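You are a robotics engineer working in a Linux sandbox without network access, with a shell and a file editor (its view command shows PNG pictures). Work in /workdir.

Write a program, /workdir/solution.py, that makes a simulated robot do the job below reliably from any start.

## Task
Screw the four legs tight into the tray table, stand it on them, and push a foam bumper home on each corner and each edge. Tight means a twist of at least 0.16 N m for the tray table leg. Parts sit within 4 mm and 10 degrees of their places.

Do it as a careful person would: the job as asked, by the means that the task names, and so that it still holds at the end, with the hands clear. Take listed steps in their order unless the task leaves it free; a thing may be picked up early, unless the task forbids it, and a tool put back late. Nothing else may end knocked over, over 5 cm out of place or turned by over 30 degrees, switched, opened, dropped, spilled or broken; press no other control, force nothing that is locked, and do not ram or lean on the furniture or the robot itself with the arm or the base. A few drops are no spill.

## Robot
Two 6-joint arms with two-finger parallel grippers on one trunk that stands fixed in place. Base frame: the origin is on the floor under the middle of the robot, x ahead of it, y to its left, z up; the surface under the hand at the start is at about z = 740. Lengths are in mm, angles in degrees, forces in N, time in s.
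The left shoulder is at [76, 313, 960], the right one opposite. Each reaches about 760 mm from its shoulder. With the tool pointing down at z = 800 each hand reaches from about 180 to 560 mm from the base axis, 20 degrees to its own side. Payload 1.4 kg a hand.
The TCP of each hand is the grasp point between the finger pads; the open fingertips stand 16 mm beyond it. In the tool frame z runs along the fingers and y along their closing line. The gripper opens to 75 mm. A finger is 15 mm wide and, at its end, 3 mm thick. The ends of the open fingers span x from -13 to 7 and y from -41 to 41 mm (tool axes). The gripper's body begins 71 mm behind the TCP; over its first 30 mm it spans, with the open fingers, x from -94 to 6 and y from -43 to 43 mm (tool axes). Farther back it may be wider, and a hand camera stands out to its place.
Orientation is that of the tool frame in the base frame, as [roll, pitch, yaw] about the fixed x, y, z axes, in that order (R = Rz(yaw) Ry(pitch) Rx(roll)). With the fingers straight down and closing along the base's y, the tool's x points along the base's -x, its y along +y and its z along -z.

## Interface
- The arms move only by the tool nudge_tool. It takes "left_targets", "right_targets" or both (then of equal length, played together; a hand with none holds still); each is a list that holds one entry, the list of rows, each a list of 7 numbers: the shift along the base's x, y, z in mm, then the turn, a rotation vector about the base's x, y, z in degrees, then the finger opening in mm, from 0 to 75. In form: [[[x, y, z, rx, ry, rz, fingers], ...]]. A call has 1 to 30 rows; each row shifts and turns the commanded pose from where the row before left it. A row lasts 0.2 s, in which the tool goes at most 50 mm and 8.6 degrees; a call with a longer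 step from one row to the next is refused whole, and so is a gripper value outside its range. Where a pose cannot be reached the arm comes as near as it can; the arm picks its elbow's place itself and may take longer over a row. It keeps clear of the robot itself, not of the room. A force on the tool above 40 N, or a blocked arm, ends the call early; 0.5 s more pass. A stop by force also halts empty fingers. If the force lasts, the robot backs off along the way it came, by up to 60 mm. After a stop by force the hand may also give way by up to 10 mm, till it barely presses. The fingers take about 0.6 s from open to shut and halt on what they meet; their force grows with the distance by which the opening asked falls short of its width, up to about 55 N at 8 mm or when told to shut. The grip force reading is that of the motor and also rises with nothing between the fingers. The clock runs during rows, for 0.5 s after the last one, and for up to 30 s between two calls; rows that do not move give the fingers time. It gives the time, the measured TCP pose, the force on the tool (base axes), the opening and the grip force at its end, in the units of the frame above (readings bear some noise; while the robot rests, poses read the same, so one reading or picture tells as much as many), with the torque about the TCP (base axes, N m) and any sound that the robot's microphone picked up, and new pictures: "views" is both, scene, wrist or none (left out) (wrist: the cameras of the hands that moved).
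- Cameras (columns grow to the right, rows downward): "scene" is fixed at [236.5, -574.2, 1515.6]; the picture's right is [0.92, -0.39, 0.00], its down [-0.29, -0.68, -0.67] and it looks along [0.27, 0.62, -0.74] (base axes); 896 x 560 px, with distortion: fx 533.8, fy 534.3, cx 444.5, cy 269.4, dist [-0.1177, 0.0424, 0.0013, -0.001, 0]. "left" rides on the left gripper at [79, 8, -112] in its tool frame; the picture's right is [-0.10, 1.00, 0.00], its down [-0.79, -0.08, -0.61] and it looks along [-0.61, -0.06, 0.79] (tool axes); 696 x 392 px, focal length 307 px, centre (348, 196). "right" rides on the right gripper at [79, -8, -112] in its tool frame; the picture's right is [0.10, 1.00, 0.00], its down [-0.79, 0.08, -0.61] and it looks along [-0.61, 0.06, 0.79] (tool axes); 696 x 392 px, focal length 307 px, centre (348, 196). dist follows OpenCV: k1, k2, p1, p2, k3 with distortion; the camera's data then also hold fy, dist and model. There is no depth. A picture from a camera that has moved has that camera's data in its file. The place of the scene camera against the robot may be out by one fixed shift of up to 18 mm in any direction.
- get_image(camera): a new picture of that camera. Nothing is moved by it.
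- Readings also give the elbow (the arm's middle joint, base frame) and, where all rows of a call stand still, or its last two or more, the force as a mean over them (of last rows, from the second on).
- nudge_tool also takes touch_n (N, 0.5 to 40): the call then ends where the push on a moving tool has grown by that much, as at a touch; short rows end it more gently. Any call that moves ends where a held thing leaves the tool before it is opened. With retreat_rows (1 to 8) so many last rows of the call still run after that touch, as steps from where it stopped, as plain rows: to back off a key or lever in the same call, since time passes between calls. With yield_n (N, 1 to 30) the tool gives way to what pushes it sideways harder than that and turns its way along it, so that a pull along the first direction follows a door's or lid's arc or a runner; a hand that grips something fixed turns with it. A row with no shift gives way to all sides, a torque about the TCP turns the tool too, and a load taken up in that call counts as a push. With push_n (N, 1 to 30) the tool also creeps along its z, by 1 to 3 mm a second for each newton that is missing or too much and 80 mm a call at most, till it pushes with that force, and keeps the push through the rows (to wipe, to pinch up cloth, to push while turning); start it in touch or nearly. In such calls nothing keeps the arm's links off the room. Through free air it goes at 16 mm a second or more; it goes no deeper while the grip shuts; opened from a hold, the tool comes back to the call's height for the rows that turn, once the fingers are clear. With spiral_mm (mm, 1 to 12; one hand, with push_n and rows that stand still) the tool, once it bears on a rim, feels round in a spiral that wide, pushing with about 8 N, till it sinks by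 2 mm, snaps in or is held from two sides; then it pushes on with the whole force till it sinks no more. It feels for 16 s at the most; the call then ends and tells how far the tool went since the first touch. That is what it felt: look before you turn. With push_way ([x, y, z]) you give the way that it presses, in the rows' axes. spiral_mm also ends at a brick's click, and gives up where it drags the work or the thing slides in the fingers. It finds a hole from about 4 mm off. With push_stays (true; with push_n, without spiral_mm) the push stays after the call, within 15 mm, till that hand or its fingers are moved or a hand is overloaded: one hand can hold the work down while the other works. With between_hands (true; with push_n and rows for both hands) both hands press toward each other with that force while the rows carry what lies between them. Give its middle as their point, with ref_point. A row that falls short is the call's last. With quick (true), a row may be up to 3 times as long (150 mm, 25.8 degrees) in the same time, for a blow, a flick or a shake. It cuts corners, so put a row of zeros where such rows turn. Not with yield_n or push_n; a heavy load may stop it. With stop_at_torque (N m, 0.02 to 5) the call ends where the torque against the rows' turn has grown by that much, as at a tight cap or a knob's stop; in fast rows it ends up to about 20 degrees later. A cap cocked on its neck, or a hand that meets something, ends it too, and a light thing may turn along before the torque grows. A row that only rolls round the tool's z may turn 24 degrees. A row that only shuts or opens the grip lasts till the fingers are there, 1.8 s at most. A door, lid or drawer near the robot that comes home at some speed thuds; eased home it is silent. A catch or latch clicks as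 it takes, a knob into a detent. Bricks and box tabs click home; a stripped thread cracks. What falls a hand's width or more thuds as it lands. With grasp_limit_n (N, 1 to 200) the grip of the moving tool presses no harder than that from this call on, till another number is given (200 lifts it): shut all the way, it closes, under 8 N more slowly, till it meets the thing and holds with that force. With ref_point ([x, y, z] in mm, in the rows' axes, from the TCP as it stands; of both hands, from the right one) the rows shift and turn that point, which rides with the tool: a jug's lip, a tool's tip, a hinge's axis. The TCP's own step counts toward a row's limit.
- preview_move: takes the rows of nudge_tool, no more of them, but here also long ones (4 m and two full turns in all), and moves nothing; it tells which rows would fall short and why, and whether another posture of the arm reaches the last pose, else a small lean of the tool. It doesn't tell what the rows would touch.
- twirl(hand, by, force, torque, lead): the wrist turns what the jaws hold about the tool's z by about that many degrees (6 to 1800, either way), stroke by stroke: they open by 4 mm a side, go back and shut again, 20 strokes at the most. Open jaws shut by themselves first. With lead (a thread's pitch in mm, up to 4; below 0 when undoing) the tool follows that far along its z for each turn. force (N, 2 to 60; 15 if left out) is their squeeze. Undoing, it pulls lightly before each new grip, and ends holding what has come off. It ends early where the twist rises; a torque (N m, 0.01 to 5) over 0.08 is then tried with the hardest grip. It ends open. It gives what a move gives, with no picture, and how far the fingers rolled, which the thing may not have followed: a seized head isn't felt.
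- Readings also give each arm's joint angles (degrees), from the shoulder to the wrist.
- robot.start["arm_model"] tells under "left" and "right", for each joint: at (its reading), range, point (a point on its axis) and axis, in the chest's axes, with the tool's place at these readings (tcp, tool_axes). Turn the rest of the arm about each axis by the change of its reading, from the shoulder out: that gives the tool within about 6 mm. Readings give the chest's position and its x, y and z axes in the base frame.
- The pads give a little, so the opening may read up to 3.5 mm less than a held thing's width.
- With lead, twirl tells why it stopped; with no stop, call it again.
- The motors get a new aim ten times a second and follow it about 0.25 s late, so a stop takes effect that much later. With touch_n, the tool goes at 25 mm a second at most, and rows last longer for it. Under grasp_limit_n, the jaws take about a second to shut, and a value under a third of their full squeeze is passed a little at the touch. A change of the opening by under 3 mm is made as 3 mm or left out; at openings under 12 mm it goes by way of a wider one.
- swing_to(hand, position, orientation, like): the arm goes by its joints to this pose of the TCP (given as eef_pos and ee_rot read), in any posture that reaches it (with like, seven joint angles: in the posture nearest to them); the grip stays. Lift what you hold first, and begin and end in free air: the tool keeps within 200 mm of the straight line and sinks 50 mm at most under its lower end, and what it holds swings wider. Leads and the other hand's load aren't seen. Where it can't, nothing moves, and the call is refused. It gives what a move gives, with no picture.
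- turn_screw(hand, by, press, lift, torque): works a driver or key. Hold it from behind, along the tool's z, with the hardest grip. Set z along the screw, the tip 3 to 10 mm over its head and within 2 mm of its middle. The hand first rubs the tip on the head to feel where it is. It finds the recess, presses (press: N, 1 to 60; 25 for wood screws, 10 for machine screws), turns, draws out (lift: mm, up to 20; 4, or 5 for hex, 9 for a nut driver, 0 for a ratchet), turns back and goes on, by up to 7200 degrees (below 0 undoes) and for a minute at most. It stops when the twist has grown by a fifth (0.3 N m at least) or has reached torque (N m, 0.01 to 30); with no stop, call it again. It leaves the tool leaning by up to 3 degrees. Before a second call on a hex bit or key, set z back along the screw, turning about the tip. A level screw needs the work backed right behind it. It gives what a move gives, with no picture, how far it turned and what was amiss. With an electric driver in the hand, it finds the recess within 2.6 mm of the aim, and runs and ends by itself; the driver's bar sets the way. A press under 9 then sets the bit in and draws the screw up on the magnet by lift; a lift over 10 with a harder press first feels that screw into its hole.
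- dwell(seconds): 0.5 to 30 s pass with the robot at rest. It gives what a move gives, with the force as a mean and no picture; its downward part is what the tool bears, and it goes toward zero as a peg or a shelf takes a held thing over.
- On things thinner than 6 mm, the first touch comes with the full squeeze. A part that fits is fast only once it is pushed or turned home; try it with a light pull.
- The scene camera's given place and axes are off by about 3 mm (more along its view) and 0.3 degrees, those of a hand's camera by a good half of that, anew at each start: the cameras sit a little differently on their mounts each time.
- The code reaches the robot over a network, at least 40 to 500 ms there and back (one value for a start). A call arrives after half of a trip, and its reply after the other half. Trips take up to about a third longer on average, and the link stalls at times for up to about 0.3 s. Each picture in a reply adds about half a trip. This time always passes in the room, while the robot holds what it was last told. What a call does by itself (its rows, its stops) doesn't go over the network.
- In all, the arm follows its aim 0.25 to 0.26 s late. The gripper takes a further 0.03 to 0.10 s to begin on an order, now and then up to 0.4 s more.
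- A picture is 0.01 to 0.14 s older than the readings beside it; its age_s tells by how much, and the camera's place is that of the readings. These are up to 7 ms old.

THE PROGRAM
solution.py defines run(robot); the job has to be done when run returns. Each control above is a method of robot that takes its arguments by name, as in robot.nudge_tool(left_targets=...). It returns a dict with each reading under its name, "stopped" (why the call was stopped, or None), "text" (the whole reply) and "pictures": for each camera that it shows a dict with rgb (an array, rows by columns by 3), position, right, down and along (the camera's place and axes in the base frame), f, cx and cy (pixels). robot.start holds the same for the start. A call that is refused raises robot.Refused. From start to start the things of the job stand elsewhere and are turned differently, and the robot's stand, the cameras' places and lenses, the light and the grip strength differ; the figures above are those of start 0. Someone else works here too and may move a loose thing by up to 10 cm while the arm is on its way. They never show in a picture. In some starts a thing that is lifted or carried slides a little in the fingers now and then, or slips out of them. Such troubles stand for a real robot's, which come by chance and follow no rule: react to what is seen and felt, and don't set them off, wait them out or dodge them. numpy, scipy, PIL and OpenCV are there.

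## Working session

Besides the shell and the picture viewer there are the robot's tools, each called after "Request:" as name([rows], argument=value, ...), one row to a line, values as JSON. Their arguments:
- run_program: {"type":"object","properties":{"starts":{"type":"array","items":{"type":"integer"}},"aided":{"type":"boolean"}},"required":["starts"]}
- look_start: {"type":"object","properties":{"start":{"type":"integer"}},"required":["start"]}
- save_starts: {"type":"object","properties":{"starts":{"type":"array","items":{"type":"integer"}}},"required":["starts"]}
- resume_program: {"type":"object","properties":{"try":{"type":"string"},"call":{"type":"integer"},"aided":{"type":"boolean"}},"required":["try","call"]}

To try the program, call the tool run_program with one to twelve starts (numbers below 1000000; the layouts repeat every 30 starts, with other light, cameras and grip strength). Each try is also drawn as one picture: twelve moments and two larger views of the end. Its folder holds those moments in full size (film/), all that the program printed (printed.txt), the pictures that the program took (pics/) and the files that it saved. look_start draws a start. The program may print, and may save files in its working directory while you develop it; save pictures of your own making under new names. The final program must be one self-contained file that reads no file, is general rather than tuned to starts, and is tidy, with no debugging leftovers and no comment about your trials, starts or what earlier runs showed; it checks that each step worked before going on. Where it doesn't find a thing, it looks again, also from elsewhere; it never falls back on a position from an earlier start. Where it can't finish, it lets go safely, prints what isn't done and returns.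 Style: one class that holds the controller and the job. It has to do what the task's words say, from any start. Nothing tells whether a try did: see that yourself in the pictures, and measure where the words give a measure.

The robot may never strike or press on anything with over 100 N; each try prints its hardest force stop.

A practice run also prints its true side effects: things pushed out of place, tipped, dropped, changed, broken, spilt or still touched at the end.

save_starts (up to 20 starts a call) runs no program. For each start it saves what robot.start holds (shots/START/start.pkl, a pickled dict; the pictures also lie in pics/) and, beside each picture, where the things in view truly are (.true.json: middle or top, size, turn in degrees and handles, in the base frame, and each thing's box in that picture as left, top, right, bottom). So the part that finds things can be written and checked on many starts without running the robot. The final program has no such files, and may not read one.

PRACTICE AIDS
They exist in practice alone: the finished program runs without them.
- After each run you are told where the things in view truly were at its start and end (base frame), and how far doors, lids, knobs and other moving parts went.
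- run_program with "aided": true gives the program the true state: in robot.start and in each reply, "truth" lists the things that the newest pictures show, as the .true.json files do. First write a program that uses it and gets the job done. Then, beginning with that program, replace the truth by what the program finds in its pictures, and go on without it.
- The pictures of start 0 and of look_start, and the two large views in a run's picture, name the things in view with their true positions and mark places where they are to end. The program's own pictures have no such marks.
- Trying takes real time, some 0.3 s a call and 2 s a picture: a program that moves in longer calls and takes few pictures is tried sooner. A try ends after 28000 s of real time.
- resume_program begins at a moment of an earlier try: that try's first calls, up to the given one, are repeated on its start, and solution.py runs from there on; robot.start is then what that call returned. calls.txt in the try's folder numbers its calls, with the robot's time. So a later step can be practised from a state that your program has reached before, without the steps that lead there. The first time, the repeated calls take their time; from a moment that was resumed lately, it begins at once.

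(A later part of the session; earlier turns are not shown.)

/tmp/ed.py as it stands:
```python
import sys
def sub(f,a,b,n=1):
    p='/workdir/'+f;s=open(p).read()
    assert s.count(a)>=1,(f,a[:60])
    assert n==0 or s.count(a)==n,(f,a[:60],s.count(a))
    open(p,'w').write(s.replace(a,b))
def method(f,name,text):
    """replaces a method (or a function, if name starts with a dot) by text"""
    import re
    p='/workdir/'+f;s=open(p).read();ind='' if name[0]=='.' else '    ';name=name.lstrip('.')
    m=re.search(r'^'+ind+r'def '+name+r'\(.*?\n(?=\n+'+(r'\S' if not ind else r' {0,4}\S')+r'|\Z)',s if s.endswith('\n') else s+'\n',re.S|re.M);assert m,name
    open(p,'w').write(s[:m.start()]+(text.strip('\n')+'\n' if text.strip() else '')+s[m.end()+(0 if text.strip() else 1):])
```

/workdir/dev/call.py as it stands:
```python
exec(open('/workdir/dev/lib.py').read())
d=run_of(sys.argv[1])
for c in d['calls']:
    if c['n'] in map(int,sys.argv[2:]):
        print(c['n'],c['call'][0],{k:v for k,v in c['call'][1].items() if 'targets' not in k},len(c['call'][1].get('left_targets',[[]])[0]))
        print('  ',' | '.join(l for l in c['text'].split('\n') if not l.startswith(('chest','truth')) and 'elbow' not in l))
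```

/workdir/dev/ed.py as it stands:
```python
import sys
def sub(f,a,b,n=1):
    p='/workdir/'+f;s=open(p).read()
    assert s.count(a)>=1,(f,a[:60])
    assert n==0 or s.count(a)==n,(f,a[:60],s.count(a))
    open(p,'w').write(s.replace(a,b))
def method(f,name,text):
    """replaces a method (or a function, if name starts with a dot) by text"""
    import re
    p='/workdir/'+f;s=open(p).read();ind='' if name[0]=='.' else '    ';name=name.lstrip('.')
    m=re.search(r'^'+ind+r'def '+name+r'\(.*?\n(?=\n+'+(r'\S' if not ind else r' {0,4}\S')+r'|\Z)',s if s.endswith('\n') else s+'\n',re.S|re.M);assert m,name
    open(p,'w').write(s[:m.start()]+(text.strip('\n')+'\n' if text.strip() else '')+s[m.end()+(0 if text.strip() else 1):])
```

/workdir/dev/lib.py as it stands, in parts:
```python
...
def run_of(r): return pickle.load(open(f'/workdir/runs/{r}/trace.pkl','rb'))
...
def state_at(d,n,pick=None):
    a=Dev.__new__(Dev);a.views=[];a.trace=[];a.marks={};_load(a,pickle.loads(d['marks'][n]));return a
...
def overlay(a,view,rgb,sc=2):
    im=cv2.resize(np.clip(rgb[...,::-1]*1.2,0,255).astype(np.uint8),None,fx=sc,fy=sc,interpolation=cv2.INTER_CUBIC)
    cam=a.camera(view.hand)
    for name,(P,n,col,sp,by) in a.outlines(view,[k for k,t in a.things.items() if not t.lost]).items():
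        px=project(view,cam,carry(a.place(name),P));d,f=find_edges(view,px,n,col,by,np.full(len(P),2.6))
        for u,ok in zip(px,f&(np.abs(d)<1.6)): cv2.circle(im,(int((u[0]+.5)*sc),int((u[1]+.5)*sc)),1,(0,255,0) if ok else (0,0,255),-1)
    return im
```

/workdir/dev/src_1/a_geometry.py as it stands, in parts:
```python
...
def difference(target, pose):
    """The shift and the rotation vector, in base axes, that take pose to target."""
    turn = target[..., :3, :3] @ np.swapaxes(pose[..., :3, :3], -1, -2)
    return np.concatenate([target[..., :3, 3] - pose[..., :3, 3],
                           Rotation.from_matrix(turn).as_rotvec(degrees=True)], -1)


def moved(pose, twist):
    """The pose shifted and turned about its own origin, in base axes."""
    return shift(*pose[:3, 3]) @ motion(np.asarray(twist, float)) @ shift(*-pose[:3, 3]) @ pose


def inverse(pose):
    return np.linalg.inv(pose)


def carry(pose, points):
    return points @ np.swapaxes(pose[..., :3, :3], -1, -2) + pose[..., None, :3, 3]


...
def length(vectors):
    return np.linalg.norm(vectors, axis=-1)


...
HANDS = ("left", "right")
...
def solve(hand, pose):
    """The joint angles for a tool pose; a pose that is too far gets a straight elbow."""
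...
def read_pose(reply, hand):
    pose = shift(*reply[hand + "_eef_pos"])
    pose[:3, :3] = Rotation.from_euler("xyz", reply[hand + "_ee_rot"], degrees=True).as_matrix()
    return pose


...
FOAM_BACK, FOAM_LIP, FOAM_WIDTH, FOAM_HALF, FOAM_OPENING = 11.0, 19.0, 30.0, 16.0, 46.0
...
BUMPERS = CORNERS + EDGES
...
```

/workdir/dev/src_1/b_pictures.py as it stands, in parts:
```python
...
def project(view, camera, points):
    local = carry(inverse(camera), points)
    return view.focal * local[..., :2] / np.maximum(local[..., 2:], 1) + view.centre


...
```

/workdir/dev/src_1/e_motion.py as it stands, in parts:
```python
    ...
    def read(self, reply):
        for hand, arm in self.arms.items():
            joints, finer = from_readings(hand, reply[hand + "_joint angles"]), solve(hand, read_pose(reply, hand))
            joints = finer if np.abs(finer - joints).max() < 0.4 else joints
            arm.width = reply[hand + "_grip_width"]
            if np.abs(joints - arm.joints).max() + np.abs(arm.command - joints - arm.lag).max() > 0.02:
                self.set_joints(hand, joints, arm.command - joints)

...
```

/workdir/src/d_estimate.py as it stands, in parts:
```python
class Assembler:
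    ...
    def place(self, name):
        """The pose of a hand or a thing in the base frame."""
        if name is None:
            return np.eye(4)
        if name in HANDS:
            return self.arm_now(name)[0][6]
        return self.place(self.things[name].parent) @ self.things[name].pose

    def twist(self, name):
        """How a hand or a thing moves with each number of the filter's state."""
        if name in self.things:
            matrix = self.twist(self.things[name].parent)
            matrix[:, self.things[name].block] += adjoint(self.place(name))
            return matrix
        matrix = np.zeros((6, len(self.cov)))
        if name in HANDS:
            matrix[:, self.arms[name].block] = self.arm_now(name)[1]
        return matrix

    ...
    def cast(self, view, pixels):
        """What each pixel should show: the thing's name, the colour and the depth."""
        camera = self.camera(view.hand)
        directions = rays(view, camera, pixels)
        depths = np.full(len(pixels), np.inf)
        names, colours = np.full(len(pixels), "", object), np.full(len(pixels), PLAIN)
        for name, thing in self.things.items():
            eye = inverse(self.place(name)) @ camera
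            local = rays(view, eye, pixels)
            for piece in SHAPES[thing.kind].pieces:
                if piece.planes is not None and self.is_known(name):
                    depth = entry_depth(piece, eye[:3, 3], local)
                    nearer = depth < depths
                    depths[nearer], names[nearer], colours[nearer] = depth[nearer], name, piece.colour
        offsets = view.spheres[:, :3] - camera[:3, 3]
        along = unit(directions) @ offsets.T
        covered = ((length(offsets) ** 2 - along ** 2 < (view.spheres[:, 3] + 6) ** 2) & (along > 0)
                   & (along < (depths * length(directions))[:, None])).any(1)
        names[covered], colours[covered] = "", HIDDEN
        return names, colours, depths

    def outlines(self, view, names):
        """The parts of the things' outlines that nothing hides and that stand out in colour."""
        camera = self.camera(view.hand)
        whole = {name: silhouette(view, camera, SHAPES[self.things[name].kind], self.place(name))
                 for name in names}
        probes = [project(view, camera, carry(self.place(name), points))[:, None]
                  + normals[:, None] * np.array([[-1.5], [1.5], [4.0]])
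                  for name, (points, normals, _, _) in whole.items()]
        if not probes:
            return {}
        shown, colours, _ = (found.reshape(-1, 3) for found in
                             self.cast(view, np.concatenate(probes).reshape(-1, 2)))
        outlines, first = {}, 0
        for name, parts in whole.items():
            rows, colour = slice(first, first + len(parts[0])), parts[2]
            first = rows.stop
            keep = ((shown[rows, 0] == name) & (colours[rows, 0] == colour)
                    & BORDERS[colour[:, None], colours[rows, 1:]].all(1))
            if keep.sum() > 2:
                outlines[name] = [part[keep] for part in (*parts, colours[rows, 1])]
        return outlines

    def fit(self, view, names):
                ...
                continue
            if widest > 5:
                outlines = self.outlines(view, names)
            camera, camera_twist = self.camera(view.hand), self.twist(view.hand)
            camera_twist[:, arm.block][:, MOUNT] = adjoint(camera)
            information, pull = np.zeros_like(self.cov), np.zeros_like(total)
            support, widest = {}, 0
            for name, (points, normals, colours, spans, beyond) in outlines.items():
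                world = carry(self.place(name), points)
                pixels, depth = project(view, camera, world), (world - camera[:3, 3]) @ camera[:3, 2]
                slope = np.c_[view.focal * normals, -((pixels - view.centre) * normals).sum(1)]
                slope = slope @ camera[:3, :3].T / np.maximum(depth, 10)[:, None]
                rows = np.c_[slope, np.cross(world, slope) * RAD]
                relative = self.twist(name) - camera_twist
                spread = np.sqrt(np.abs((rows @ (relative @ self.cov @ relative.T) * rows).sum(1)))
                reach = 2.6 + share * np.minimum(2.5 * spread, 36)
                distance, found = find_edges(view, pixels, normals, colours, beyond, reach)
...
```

View /workdir/runs/040_start22/film.png

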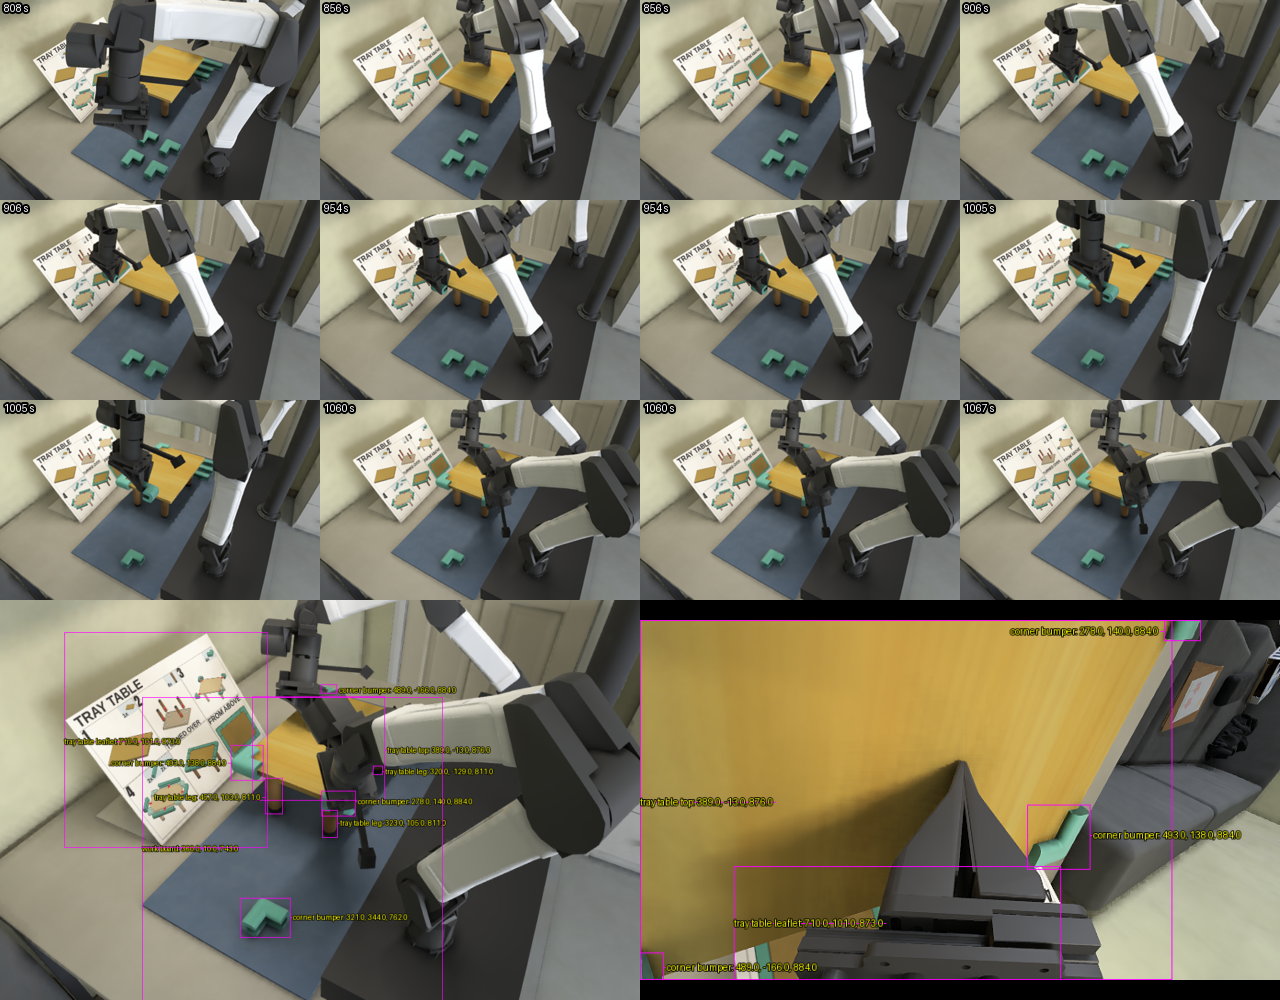

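```bash
cd /workdir; cat > dev/x.py <<'EOF'
exec(open('/workdir/dev/lib.py').read())
for r in range(26,41):
    try: d=run_of(f'{r:03d}_start22')
    except Exception as e: print(r,e);continue
    print('==',r)
    for h in HANDS:
        w0=None;t0=None;op=None;tl=0
        for c in d['calls']:
            k=c['call'][1];w=c[h+'_grip_width']
            if h+'_targets' in k: op=k[h+'_targets'][0][-1][6]
            if op is not None and 6<w<31 and op<w-1.5:
                T=[t for t in c.get('truth') or [] if isinstance(t,dict) and 'bumper' in t['name']]
                p=np.array(c[h+'_eef_pos']);T=[min(T,key=lambda t:length(p-t['centre']))] if T else []
                if t0 is None: t0=c['time']
                print(' ',h[0],c['n'],f"t{c['time']-t0:.0f} op{op:.0f} w{w} f{c[h+'_finger_force']}",k.get('grasp_limit_n',''),[(t['centre'],t['yaw'],t['tilt']) for t in T]) if w0 is None or abs(w-w0)>1.2 or 'grasp_limit_n' in k or (w<26 and c['time']-t0>15) else None
                w0=w
            else: w0=t0=None
EOF
python3 dev/x.py | cut -c1-140
```

```text
== 26
  l 255 t0 op0 w27.0 f14.1 10 [([320.0, 243.0, 762.0], 48.0, 90)]
  l 256 t3 op0 w22.3 f6.5  [([318.0, 242.0, 796.0], 47.0, 90)]
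  l 260 t18 op0 w29.2 f13.0  [([252.0, 161.0, 889.0], -136.0, 93)]
== 27
  l 256 t0 op0 w23.0 f6.4 4 [([322.0, 244.0, 763.0], 45.0, 91)]
== 28
  l 269 t0 op26 w28.8 f19.2  [([258.0, 163.0, 886.0], -134.0, 95)]
== 29
== 30
== 31
== 32
  l 255 t0 op0 w26.6 f16.2 10 [([320.0, 243.0, 763.0], 45.0, 89)]
  l 256 t3 op0 w21.6 f5.8  [([318.0, 243.0, 796.0], 45.0, 89)]
  l 259 t16 op0 w21.6 f5.6  [([303.0, 114.0, 968.0], -135.0, 89)]
  l 260 t18 op0 w21.6 f6.0  [([307.0, 112.0, 950.0], -135.0, 89)]
  l 261 t20 op0 w21.6 f5.0  [([308.0, 114.0, 935.0], -136.0, 89)]
  l 262 t22 op0 w21.6 f5.8  [([310.0, 115.0, 922.0], -135.0, 89)]
  l 263 t23 op0 w21.6 f5.8  [([310.0, 115.0, 922.0], -135.0, 89)]
  l 264 t25 op0 w21.6 f5.7  [([308.0, 117.0, 908.0], -135.0, 89)]
  l 267 t0 op0 w25.9 f11.1 20 [([308.0, 117.0, 907.0], -134.0, 90)]
  l 268 t2 op0 w18.7 f14.4  [([307.0, 118.0, 914.0], -134.0, 90)]
  l 270 t7 op0 w27.7 f24.4  [([253.0, 160.0, 890.0], -135.0, 88)]
== 33
  l 280 t0 op0 w27.7 f23.4  [([271.0, 154.0, 884.0], -135.0, 92)]
  l 288 t20 op0 w10.1 f0.0  [([330.0, 113.0, 884.0], -138.0, 90)]
== 34
== 35
  l 252 t0 op0 w24.8 f12.0 20 [([319.0, 244.0, 762.0], 46.0, 90)]
  l 253 t2 op0 w17.6 f16.2  [([321.0, 243.0, 799.0], 46.0, 90)]
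  l 256 t15 op0 w17.6 f16.4  [([540.0, 190.0, 921.0], 137.0, 90)]
  l 257 t18 op0 w28.4 f27.0  [([512.0, 166.0, 880.0], 137.0, 84)]
  l 258 t20 op0 w29.2 f34.0 35 [([512.0, 166.0, 881.0], 137.0, 84)]
  l 263 t32 op0 w29.2 f33.6 35 [([517.0, 169.0, 893.0], 135.0, 84)]
== 36
  l 253 t0 op0 w25.6 f11.9 20 [([321.0, 243.0, 763.0], 46.0, 90)]
  l 254 t2 op0 w18.4 f15.2  [([321.0, 243.0, 797.0], 46.0, 88)]
  l 258 t16 op0 w18.0 f16.0  [([547.0, 191.0, 924.0], 136.0, 87)]
  l 259 t20 op0 w27.7 f23.4  [([514.0, 170.0, 886.0], 136.0, 85)]
  l 261 t23 op0 w27.7 f33.7 35 [([519.0, 168.0, 894.0], 136.0, 84)]
  l 267 t38 op0 w27.7 f31.9 35 [([519.0, 178.0, 888.0], 133.0, 83)]
  l 272 t51 op0 w27.7 f32.2 35 [([517.0, 168.0, 890.0], 134.0, 85)]
== 37
  l 253 t0 op0 w23.8 f11.2 20 [([322.0, 244.0, 763.0], 45.0, 90)]
  l 254 t2 op0 w17.6 f15.7  [([321.0, 244.0, 797.0], 45.0, 88)]
  l 258 t16 op0 w17.3 f16.6  [([551.0, 191.0, 922.0], 136.0, 87)]
  l 259 t20 op0 w27.0 f23.4  [([513.0, 170.0, 885.0], 136.0, 85)]
  l 261 t23 op0 w27.0 f33.7 35 [([519.0, 168.0, 895.0], 136.0, 84)]
== 38
  l 265 t0 op0 w27.0 f33.1  [([515.0, 145.0, 884.0], 134.0, 92)]
  r 280 t0 op0 w24.5 f12.3 20 [([232.0, 244.0, 763.0], 42.0, 91)]
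  r 281 t2 op0 w16.9 f15.3  [([232.0, 243.0, 792.0], 42.0, 92)]
  r 285 t17 op0 w16.2 f16.3  [([240.0, -218.0, 935.0], -48.0, 93)]
  r 286 t20 op0 w15.8 f17.2  [([240.0, -219.0, 935.0], -47.0, 93)]
== 39
== 40
  l 256 t0 op0 w15.5 f0.1  [([521.0, -203.0, 927.0], 45.0, 84)]
  l 276 t0 op0 w25.6 f7.7 12 [([319.0, 243.0, 762.0], 45.0, 90)]
  l 277 t2 op0 w20.2 f7.7  [([325.0, 243.0, 796.0], 45.0, 91)]
  l 281 t16 op0 w20.2 f8.5  [([528.0, 177.0, 928.0], 134.0, 83)]
  l 282 t19 op0 w20.2 f8.6  [([524.0, 178.0, 891.0], 134.0, 83)]
  l 283 t20 op0 w15.8 f34.7 45 [([523.0, 180.0, 891.0], 134.0, 83)]
  l 284 t21 op0 w15.8 f34.6  [([523.0, 180.0, 891.0], 134.0, 83)]
  l 285 t28 op0 w15.8 f34.2  [([455.0, 184.0, 879.0], 133.0, 95)]
  l 286 t29 op0 w15.8 f34.5  [([455.0, 184.0, 879.0], 133.0, 95)]
  l 287 t34 op0 w15.8 f34.3  [([520.0, 177.0, 885.0], 133.0, 83)]
  l 288 t35 op0 w15.8 f34.8 45 [([520.0, 177.0, 885.0], 133.0, 83)]
  l 289 t36 op0 w15.8 f34.1  [([520.0, 177.0, 885.0], 133.0, 83)]
  l 290 t42 op0 w15.8 f34.5  [([456.0, 184.0, 878.0], 132.0, 95)]
  l 291 t43 op0 w15.8 f34.6  [([456.0, 184.0, 878.0], 132.0, 95)]
  l 292 t48 op0 w28.4 f54.2  [([521.0, 165.0, 886.0], 134.0, 84)]
  l 293 t49 op0 w29.2 f56.3 45 [([521.0, 165.0, 887.0], 134.0, 84)]
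  l 311 t0 op0 w25.2 f13.1 12 [([229.0, 344.0, 762.0], 45.0, 90)]
  l 312 t2 op0 w20.5 f7.8  [([230.0, 346.0, 798.0], 45.0, 90)]
  l 315 t18 op0 w20.5 f7.6  [([261.0, 172.0, 928.0], -136.0, 82)]
  l 316 t21 op0 w20.5 f7.7  [([260.0, 173.0, 929.0], -136.0, 82)]
  l 317 t24 op0 w20.5 f8.0  [([260.0, 173.0, 929.0], -136.0, 82)]
  l 318 t27 op0 w28.8 f16.3  [([262.0, 169.0, 893.0], -136.0, 82)]
  l 319 t28 op0 w29.2 f43.8 45 [([262.0, 169.0, 893.0], -136.0, 82)]
  r 252 t0 op0 w27.0 f6.4 12 [([233.0, 244.0, 762.0], 44.0, 90)]
  r 253 t3 op0 w20.9 f10.7  [([233.0, 243.0, 795.0], 44.0, 90)]
  r 256 t16 op0 w20.2 f8.2  [([521.0, -203.0, 927.0], 45.0, 84)]
  r 257 t20 op0 w20.2 f8.2  [([521.0, -203.0, 927.0], 45.0, 84)]
  r 258 t23 op0 w29.2 f14.6  [([520.0, -199.0, 887.0], 44.0, 84)]
  r 259 t24 op0 w28.8 f42.0 45 [([520.0, -198.0, 887.0], 44.0, 84)]
```

```bash
cd /workdir; cat dev/ov.py; python3 dev/ov.py 040_start22 284 322 327 330 k=2 s=1
```

```text
"""ov.py RUN n1 n2 ... [s=scale] [c=x0,y0,x1,y1] [k=columns]"""
exec(open('/workdir/dev/lib.py').read())
r=sys.argv[1];d=with_pics(r,run_of(r));opt=dict(x.split('=') for x in sys.argv[2:] if '=' in x);ims=[];sc=int(opt.get('s',1))
for n in [int(x) for x in sys.argv[2:] if '=' not in x]:
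    for m,h,st in d['trace']:
        if m!=n: continue
        st=pickle.loads(st);st['cov']=None;a=Dev.__new__(Dev);_load(a,st);p=[c for c in d['calls'] if c['n']==n][0]['pictures'][h];p['rgb']=rgb_of(p)
        im=overlay(a,a.view_of(h,p),p['rgb'],sc) if 'raw' not in opt else cv2.resize(p['rgb'][...,::-1],None,fx=sc,fy=sc,interpolation=cv2.INTER_CUBIC)
        if 'c' in opt: x0,y0,x1,y1=[int(v)*sc for v in opt['c'].split(',')];im=im[y0:y1,x0:x1].copy()
        cv2.putText(im,f'{n}{h[0]}',(5,20),0,.7,(255,255,255),2);ims.append(im)
k=int(opt.get('k',2));ims+=[0*ims[0]]*(-len(ims)%k)
cv2.imwrite('pics/o.png',np.vstack([np.hstack(ims[i:i+k]) for i in range(0,len(ims),k)]))
```

View /workdir/pics/o.png

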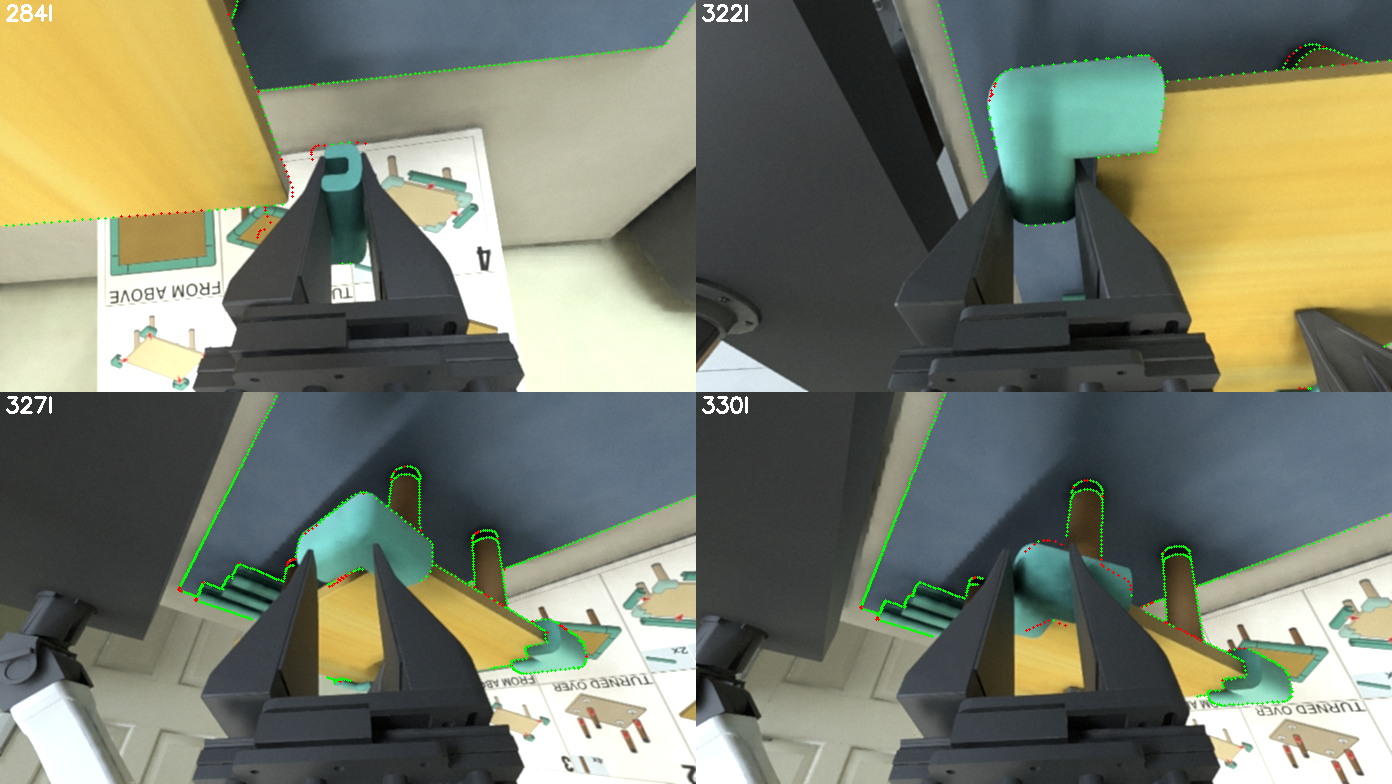

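```bash
cd /workdir; python3 dev/call.py 040_start22 335 329 | cut -c1-600; python3 - <<'EOF'
exec(open('/workdir/dev/lib.py').read())
d=run_of('040_start22');c=[c for c in d['calls'] if c['n']==335][0]
for h in HANDS:
    r=np.array(c['call'][1][h+'_targets'][0]);print(h,np.cumsum(r,0)[:20:2,:6])
EOF
```

```text
329 nudge_tool {} 27
   time: 1048.9 | left_eef_pos: [251.8, 152.4, 907.1] | left_ee_rot: [-171.8, 27.6, 132.6] | left_ft_force: [-2.3, 1.0, 1.3] | left_ft_torque: [-0.01, -0.05, -0.01] | left_grip_width: 28.1 | left_finger_force: 1.3 | left_joint angles: [29.5, -17.9, 0.0, 137.9, 35.8, 73.9, -16.5] | right_eef_pos: [415.1, -10.0, 902.5] | right_ee_rot: [146.8, -3.2, -168.7] | right_ft_force: [-0.2, 0.2, 11.8] | right_ft_torque: [0.11, 0.01, -0.03] | right_grip_width: 0.0 | right_finger_force: 32.5 | right_joint angles: [26.5, 47.2, 0.0, 62.6, 63.5, 57.3, 18.1] | left joints allow a turn about the tool's z of: [11
335 nudge_tool {} 28
   time: 1064.2 | left_eef_pos: [252.9, 157.0, 914.1] | left_ee_rot: [-173.9, 43.1, 133.7] | left_ft_force: [-3.9, 0.5, 2.5] | left_ft_torque: [-0.03, -0.03, 0.06] | left_grip_width: 28.8 | left_finger_force: 4.1 | left_joint angles: [25.8, -33.7, 0.0, 150.7, 23.4, 70.3, -15.7] | right_eef_pos: [413.3, -8.0, 904.9] | right_ee_rot: [146.2, -3.2, -168.3] | right_ft_force: [2.2, -1.3, 5.5] | right_ft_torque: [-0.03, -0.08, -0.01] | right_grip_width: 0.0 | right_finger_force: 32.9 | right_joint angles: [26.6, 47.1, 0.0, 62.6, 63.6, 56.7, 17.9] | left joints allow a turn about the tool's z of: [100
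left [[ 10.3  -6.1  11.9  -1.2  -1.9   0.4]
 [ 21.9 -12.1  18.6  -1.8  -4.3   0.4]
 [ 41.5 -18.4  34.8  -3.7  -9.6  -0.3]
 [ 63.7 -22.7  54.1  -5.3 -15.4   0.5]
 [ 84.6 -25.7  75.2  -6.9 -21.3   1.3]
 [104.  -27.3  97.8  -8.4 -27.1   2.3]
 [121.6 -27.7 121.7  -9.8 -32.9   3.4]
 [123.4 -25.4 116.4 -10.  -32.8   4.9]
 [122.6 -25.4 114.8  -9.9 -32.4   4.8]
 [ 95.8 -24.2  74.7  -7.1 -22.5   2.3]]
right [[ -0.9  -5.8  -0.8  -1.7   0.    0.1]
 [-19.4  -8.9 -28.7  -4.1   4.9   0.9]
 [-30.2  -9.6 -33.2  -5.2   7.    1.6]
 [-41.8 -11.  -37.8  -6.5   9.4   2.2]
 [-53.3 -12.7 -41.9  -7.7  11.8   2.9]
 [-64.6 -14.6 -45.5  -9.   14.1   3.6]
 [-75.8 -16.6 -48.7 -10.4  16.5   4.2]
 [-79.8 -17.4 -49.8 -10.8  17.3   4.5]
 [-79.4 -17.2 -49.7 -10.8  17.2   4.5]
 [-45.3  -8.8 -23.5  -6.3   9.2   2.9]]
```

```bash
cd /workdir; python3 - <<'EOF'
exec(open('/workdir/dev/lib.py').read())
d=run_of('040_start22');c=[c for c in d['calls'] if c['n']==335][0]
print(c['text'][-900:])
a=state_at(d,331)
c0=[c for c in d['calls'] if c['n']==334][0]
for h in HANDS:
    r=np.array(c['call'][1][h+'_targets'][0]);P=read_pose(c0,h)
    for i,x in enumerate(r):
        P=moved(P,x[:6]);print(h,i+1,P[:3,3],solve(h,P)) if 8<i<20 else 0
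EOF
grep -l "was blocked" runs/*/log.txt; grep -h "was blocked" runs/*/log.txt | cut -c1-120 | sort | uniq | head -20
```

```text
.9, 43.1, 133.7]
left_ft_force: [-3.9, 0.5, 2.5]
left_ft_torque: [-0.03, -0.03, 0.06]
left_grip_width: 28.8
left_finger_force: 4.1
left_joint angles: [25.8, -33.7, 0.0, 150.7, 23.4, 70.3, -15.7]
left_elbow: [-54.0, 354.9, 1179.9]
right_eef_pos: [413.3, -8.0, 904.9]
right_ee_rot: [146.2, -3.2, -168.3]
right_ft_force: [2.2, -1.3, 5.5]
right_ft_torque: [-0.03, -0.08, -0.01]
right_grip_width: 0.0
right_finger_force: 32.9
right_joint angles: [26.6, 47.1, 0.0, 62.6, 63.6, 56.7, 17.9]
right_elbow: [250.9, -204.0, 1140.0]
left joints allow a turn about the tool's z of: [100.0, -150.0]
right joints allow a turn about the tool's z of: [100.0, -140.0]
chest position: [-0.0, 0.0, 960.2]
chest axes: [[1.0, -0.0001, 0.0001], [0.0001, 1.0, 0.0], [-0.0001, 0.0, 1.0]]
stops so far: 1
stopped in row 17 (left hand): the arm was blocked (hand on something outside); the commanded pose is now the measured one
left 10 [334.9 133.  999.2] [-25.1 -33.3 146.4   2.5  16.8  18.7]
left 11 [ 344.4  132.4 1010.7] [-24.8 -32.9 145.9  -0.1  16.4  19.2]
left 12 [ 353.5  132.  1022.6] [-24.4 -32.5 145.3  -2.8  16.1  19.7]
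left 13 [ 362.   132.  1034.6] [-24.  -32.1 144.7  -5.4  15.7  20.1]
left 14 [ 367.7  132.4 1042.9] [-23.8 -31.8 144.3  -7.1  15.4  20.3]
left 15 [ 363.8  134.3 1029.3] [-24.3 -31.8 145.9  -7.   14.1  19.5]
left 16 [ 363.7  134.3 1029. ] [-24.3 -31.8 145.9  -7.   14.1  19.4]
left 17 [ 363.   134.3 1027.7] [-24.3 -31.8 146.   -6.7  14.1  19.4]
left 18 [ 347.3  134.  1003.7] [-24.5 -31.8 146.5  -1.3  16.   19. ]
left 19 [336.2 135.5 987.6] [-24.6 -31.7 147.1   2.1  16.7  18.7]
left 20 [324.3 137.4 972.4] [-24.8 -31.7 147.6   5.5  17.4  18.3]
right 10 [356.2 -23.7 858.8] [ 29.2  50.9  68.3  69.9 -31.1  17.1]
right 11 [350.6 -24.7 857.1] [ 29.4  51.1  68.8  70.6 -31.1  17. ]
right 12 [344.9 -25.7 855.4] [ 29.7  51.3  69.2  71.3 -31.1  17. ]
right 13 [339.4 -26.7 853.9] [ 30.   51.6  69.6  72.  -31.1  16.9]
right 14 [335.4 -27.5 852.9] [ 30.2  51.7  69.9  72.5 -31.1  16.9]
right 15 [335.4 -27.5 852.8] [ 30.2  51.7  69.9  72.5 -31.1  16.9]
right 16 [335.4 -27.5 852.8] [ 30.2  51.7  69.9  72.5 -31.1  16.9]
right 17 [335.8 -27.3 852.9] [ 30.2  51.7  69.9  72.4 -31.1  16.9]
right 18 [361.9 -20.  876.1] [ 29.2  49.3  66.5  71.  -31.1  17. ]
right 19 [369.9 -18.9 879.1] [ 28.8  49.   65.9  70.  -31.1  17.1]
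right 20 [377.9 -18.  882.3] [ 28.4  48.7  65.3  69.  -31.1  17.1]
runs/020_start22/log.txt
runs/022_start22/log.txt
runs/023_start22/log.txt
runs/024_start22/log.txt
runs/032_start22/log.txt
runs/033_start22/log.txt
runs/035_start22/log.txt
runs/040_start22/log.txt
RuntimeError: a move was stopped: stopped in row 13 (right hand): the arm was blocked; the commanded pose is now the mea
RuntimeError: a move was stopped: stopped in row 14 (left hand): the arm was blocked (hand on something outside); the co
RuntimeError: a move was stopped: stopped in row 16 (right hand): the arm was blocked; the commanded pose is now the mea
RuntimeError: a move was stopped: stopped in row 17 (left hand): the arm was blocked (hand on something outside); the co
RuntimeError: a move was stopped: stopped in row 7 (left hand): the arm was blocked (hand on something outside); the com
[242 794] STOPPED stopped in row 7 (left hand): the arm was blocked (hand on something outside); the commanded pose is n
[243 796] F 12 a move was stopped: stopped in row 7 (left hand): the arm was blocked (hand on something outside); the co
[243 796] STOPPED stopped in row 13 (right hand): the arm was blocked; the commanded pose is now the measured one
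[243 796] STOPPED stopped in row 5 (left hand): the arm was blocked (hand on something outside); the commanded pose is n
[244 797] FAILED tip_onto_feet a move was stopped: stopped in row 13 (right hand): the arm was blocked; the commanded po
[245 801] STOPPED stopped in row 16 (right hand): the arm was blocked; the commanded pose is now the measured one
[246 802] FAILED tip_onto_feet a move was stopped: stopped in row 16 (right hand): the arm was blocked; the commanded po
[251 808] STOPPED stopped in row 1 (left hand): the arm was blocked (hand on something outside); the commanded pose is n
[255 821] STOPPED stopped in row 6 (left hand): the arm was blocked (hand on something outside); the commanded pose is n
[256 822] F 26 a move was stopped: stopped in row 6 (left hand): the arm was blocked (hand on something outside); the co
[259 828] STOPPED stopped in row 9 (left hand): the arm was blocked (hand on something outside); the commanded pose is n
[264 839] STOPPED stopped in row 18 (left hand): the arm was blocked (hand on something outside); the commanded pose is 
[267 867] STOPPED stopped in row 14 (left hand): the arm was blocked (hand on something outside); the commanded pose is 
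[269 869] FAILED fit_bumper a move was stopped: stopped in row 14 (left hand): the arm was blocked (hand on something ou
[269 869] FAILED push_home a move was stopped: stopped in row 14 (left hand): the arm was blocked (hand on something out
```

```bash
cd /workdir; cat > dev/x.py <<'EOF'
exec(open('/workdir/dev/lib.py').read())
for r in range(18,41):
    try: d=run_of(f'{r:03d}_start22')
    except Exception as e: continue
    C=d['calls']
    for c0,c in zip(C,C[1:]):
        for h in HANDS:
            k=c['call'][1]
            if h+'_targets' not in k: continue
            P=P0=read_pose(c0,h);E=read_pose(c,h)
            if length(E[:3,3]-P[:3,3])>45: continue
            Q=[];D=[]
            for x in k[h+'_targets'][0]:
                P=moved(P,x[:6]);Q.append(solve(h,P)-solve(h,E));dd=difference(P,E);D.append([length(dd[:3]),length(dd[3:])])
            Q=np.array(Q);D=np.array(D)
            if D[:,0].max()>75 or c['stopped']:
                big=np.flatnonzero(D[:,0]>.93*D[:,0].max())+1
                print(r,c['n'],h[0],len(Q),'q',np.abs(Q).max(0).round(),'d',D.max(0).round(),'rows',big[0],big[-1],(c['stopped'] or '')[11:36], 'SHORT' if 'reach' in c['text'] else '')
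EOF
python3 dev/x.py
```

```text
20 243 r 13 q [2. 7. 8. 7. 6. 6.] d [42. 10.] rows 1 1 row 13 (right hand): the  
22 242 l 7 q [0. 2. 3. 7. 0. 0.] d [57. 10.] rows 4 7 row 7 (left hand): the ar 
22 255 l 6 q [2. 0. 3. 1. 4. 2.] d [27.  5.] rows 4 6 row 6 (left hand): the ar 
23 243 l 5 q [0. 2. 2. 4. 1. 1.] d [43.  7.] rows 3 5 row 5 (left hand): the ar 
23 251 l 1 q [0. 1. 3. 3. 0. 0.] d [34.  6.] rows 1 1 row 1 (left hand): the ar 
23 259 l 9 q [0. 1. 1. 2. 0. 0.] d [11.  2.] rows 3 9 row 9 (left hand): the ar 
23 264 l 18 q [ 0.  7.  5. 22.  0.  0.] d [187.  35.] rows 15 18 row 18 (left hand): the a 
23 277 l 6 q [ 2.  5.  1. 13. 19. 20.] d [106.  21.] rows 5 6  
24 241 r 11 q [1. 5. 7. 9. 0. 2.] d [76. 13.] rows 9 11  
24 245 r 16 q [ 1.  7. 25. 27.  9.  7.] d [56. 15.] rows 3 8 row 16 (right hand): the  
25 242 r 30 q [19.  8. 69. 90. 42. 26.] d [205.  54.] rows 10 16  
26 281 l 6 q [1. 2. 7. 7. 2. 1.] d [75. 17.] rows 5 6  
28 259 l 1 q [0. 0. 0. 0. 0. 0.] d [1. 0.] rows 1 1 row 1 (left hand): the he 
29 256 l 1 q [0. 0. 0. 0. 0. 0.] d [0. 0.] rows 1 1 row 1 (left hand): the he 
30 257 l 7 q [ 1.  8.  4. 10.  0.  2.] d [48.  3.] rows 5 7 row 1 (left hand): the he 
31 256 l 7 q [ 1.  9.  3. 11.  0.  2.] d [48.  3.] rows 5 7 row 1 (left hand): the he 
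32 284 l 7 q [0. 0. 2. 3. 1. 0.] d [24.  6.] rows 5 7 row 7 (left hand): the ar 
33 283 l 8 q [0. 3. 2. 3. 2. 2.] d [36.  9.] rows 5 8 row 8 (left hand): the ar 
33 286 l 19 q [ 1.  1.  2. 16.  1.  2.] d [84. 20.] rows 15 19 row 19 (left hand): the a 
35 256 r 13 q [1. 5. 6. 7. 3. 2.] d [97. 18.] rows 11 13  
35 267 l 28 q [ 7.  2.  2. 15. 17.  5.] d [124.  22.] rows 13 17 row 14 (left hand): the a SHORT
35 267 r 28 q [ 0.  2.  3. 10.  3.  3.] d [57. 12.] rows 4 23 row 14 (left hand): the a SHORT
36 258 r 14 q [ 2.  6.  6. 10.  6.  3.] d [124.  22.] rows 12 14  
37 258 r 14 q [ 2.  6.  6. 10.  6.  3.] d [126.  22.] rows 12 14  
37 265 r 27 q [0. 3. 2. 4. 4. 3.] d [34.  5.] rows 9 17 row 13 (left hand): the h 
38 271 l 25 q [ 4.  8. 13. 10.  7.  1.] d [76. 16.] rows 13 14  
38 286 l 12 q [ 2.  5.  4.  4. 10.  2.] d [85. 15.] rows 11 12  
40 269 r 27 q [ 4.  8. 12. 20.  9.  5.] d [130.  30.] rows 14 16  
40 281 r 15 q [ 1.  6.  4. 14.  4.  3.] d [116.  23.] rows 13 15  
40 304 l 26 q [ 7.  4.  4.  2. 19.  4.] d [115.  20.] rows 14 17  
40 317 r 11 q [ 2.  4.  5.  6. 10.  3.] d [76. 12.] rows 10 11  
40 329 l 27 q [ 3.  7.  6. 25.  6.  2.] d [147.  31.] rows 14 17  
40 335 l 28 q [ 2.  4.  6. 31.  6.  5.] d [174.  37.] rows 13 14 row 17 (left hand): the a 
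40 335 r 28 q [4. 5. 7. 9. 2. 1.] d [96. 21.] rows 13 17 row 17 (left hand): the a 
```

```bash
cd /workdir; python3 - <<'EOF'
exec(open('/workdir/dev/lib.py').read())
for r,n in ((40,335),(35,267),(33,286),(33,283),(32,284),(36,258),(23,264),(23,277)):
    d=run_of(f'{r:03d}_start22');c=[c for c in d['calls'] if c['n']==n][0]
    print(r,n,[l for l in c['text'].split('\n') if not any(w in l for w in ('right_','chest','joints allow','elbow','eef_pos','ee_rot','time','angles'))])
EOF
```

```text
40 335 ['left_ft_force: [-3.9, 0.5, 2.5]', 'left_ft_torque: [-0.03, -0.03, 0.06]', 'left_grip_width: 28.8', 'left_finger_force: 4.1', 'stops so far: 1', 'stopped in row 17 (left hand): the arm was blocked (hand on something outside); the commanded pose is now the measured one']
35 267 ['left_ft_force: [0.1, 2.4, -3.4]', 'left_ft_torque: [0.04, 0.04, 0.03]', 'left_grip_width: 29.2', 'left_finger_force: 33.9', 'left hand out of reach, approached as far as the arm can: row 13 (row 13: the arm would meet the other arm; short by 7.0 mm and 1.0 degrees)', 'stops so far: 1', 'stopped in row 14 (left hand): the arm was blocked (hand on something outside); the commanded pose is now the measured one']
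33 286 ['left_ft_force: [-0.5, -0.5, -2.1]', 'left_mean force: [-4.38, 6.53, 3.17]', 'left_ft_torque: [-0.04, 0.1, -0.01]', 'left_grip_width: 26.6', 'left_finger_force: 21.6', 'stops so far: 2', 'stopped in row 19 (left hand): the arm was blocked; the commanded pose is now the measured one']
33 283 ['left_ft_force: [-1.5, -0.1, -1.9]', 'left_mean force: [-7.9, 6.92, -0.34]', 'left_ft_torque: [-0.01, 0.05, -0.01]', 'left_grip_width: 27.7', 'left_finger_force: 23.1', 'stops so far: 1', 'stopped in row 8 (left hand): the arm was blocked (hand on something outside); the commanded pose is now the measured one']
32 284 ['left_ft_force: [-1.0, 2.2, -4.8]', 'left_ft_torque: [0.02, 0.08, -0.03]', 'left_grip_width: 27.7', 'left_finger_force: 23.0', 'stops so far: 1', 'stopped in row 7 (left hand): the arm was blocked (hand on something outside); the commanded pose is now the measured one']
36 258 ['left_ft_force: [4.3, -1.5, 1.0]', 'left_ft_torque: [-0.02, 0.03, -0.01]', 'left_grip_width: 18.0', 'left_finger_force: 16.0']
23 264 ['left_ft_force: [-0.2, -0.1, 0.8]', 'left_ft_torque: [-0.01, 0.04, 0.0]', 'left_grip_width: 0.0', 'left_finger_force: 41.9', 'stops so far: 4', 'stopped in row 18 (left hand): the arm was blocked (hand on something outside); the commanded pose is now the measured one']
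23 277 ['left_ft_force: [0.9, 0.4, 4.3]', 'left_ft_torque: [-0.04, 0.05, -0.01]', 'left_grip_width: 0.0', 'left_finger_force: 41.6', 'stops so far: 4']
```

```bash
cd /workdir; cat > /tmp/e.py <<'EOF'
exec(open('/workdir/dev/ed.py').read())
f='src/d_estimate.py'
sub(f,'''    def twist(self, name):''','''    def drawn(self, name):
        """A thing's pose together with the squeeze that foam gets between the fingers."""
        thing = self.things[name]
        if name not in BUMPERS or thing.parent not in HANDS:
            return self.place(name)
        squeeze = np.clip((self.arms[thing.parent].width + 1) / FOAM_WIDTH, 0.3, 1)
        return self.place(thing.parent) @ np.diag([1, squeeze, 1, 1]) @ thing.pose

    def twist(self, name):''')
sub(f,"eye = inverse(self.place(name)) @ camera","eye = inverse(self.drawn(name)) @ camera")
sub(f,"SHAPES[self.things[name].kind], self.place(name))\n                 for name in names}","SHAPES[self.things[name].kind], self.drawn(name))\n                 for name in names}")
sub(f,"probes = [project(view, camera, carry(self.place(name), points))","probes = [project(view, camera, carry(self.drawn(name), points))")
sub(f,"world = carry(self.place(name), points)","world = carry(self.drawn(name), points)")
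sub('dev/lib.py',"carry(a.place(name),P)","carry(a.drawn(name),P)")
EOF
python3 /tmp/e.py; python3 dev/ov.py 040_start22 284 286 s=2 c=200,60,500,330 k=2; cp pics/o.png /tmp/o1.png; python3 dev/ov.py 032_start22 263 s=2 c=200,60,500,330 k=1; cp pics/o.png /tmp/o2.png; python3 dev/ov.py 038_start22 286 287 288 s=2 c=200,60,500,330 k=1; python3 -c "
import cv2,numpy as np
a,b=[cv2.imread(f) for f in ('/tmp/o1.png','/tmp/o2.png')]
cv2.imwrite('/workdir/pics/o.png',np.hstack([a,b]))"
```

```text
Traceback (most recent call last):
  File "/workdir/dev/ov.py", line 11, in <module>
    k=int(opt.get('k',2));ims+=[0*ims[0]]*(-len(ims)%k)
                                  ~~~^^^
IndexError: list index out of range
```

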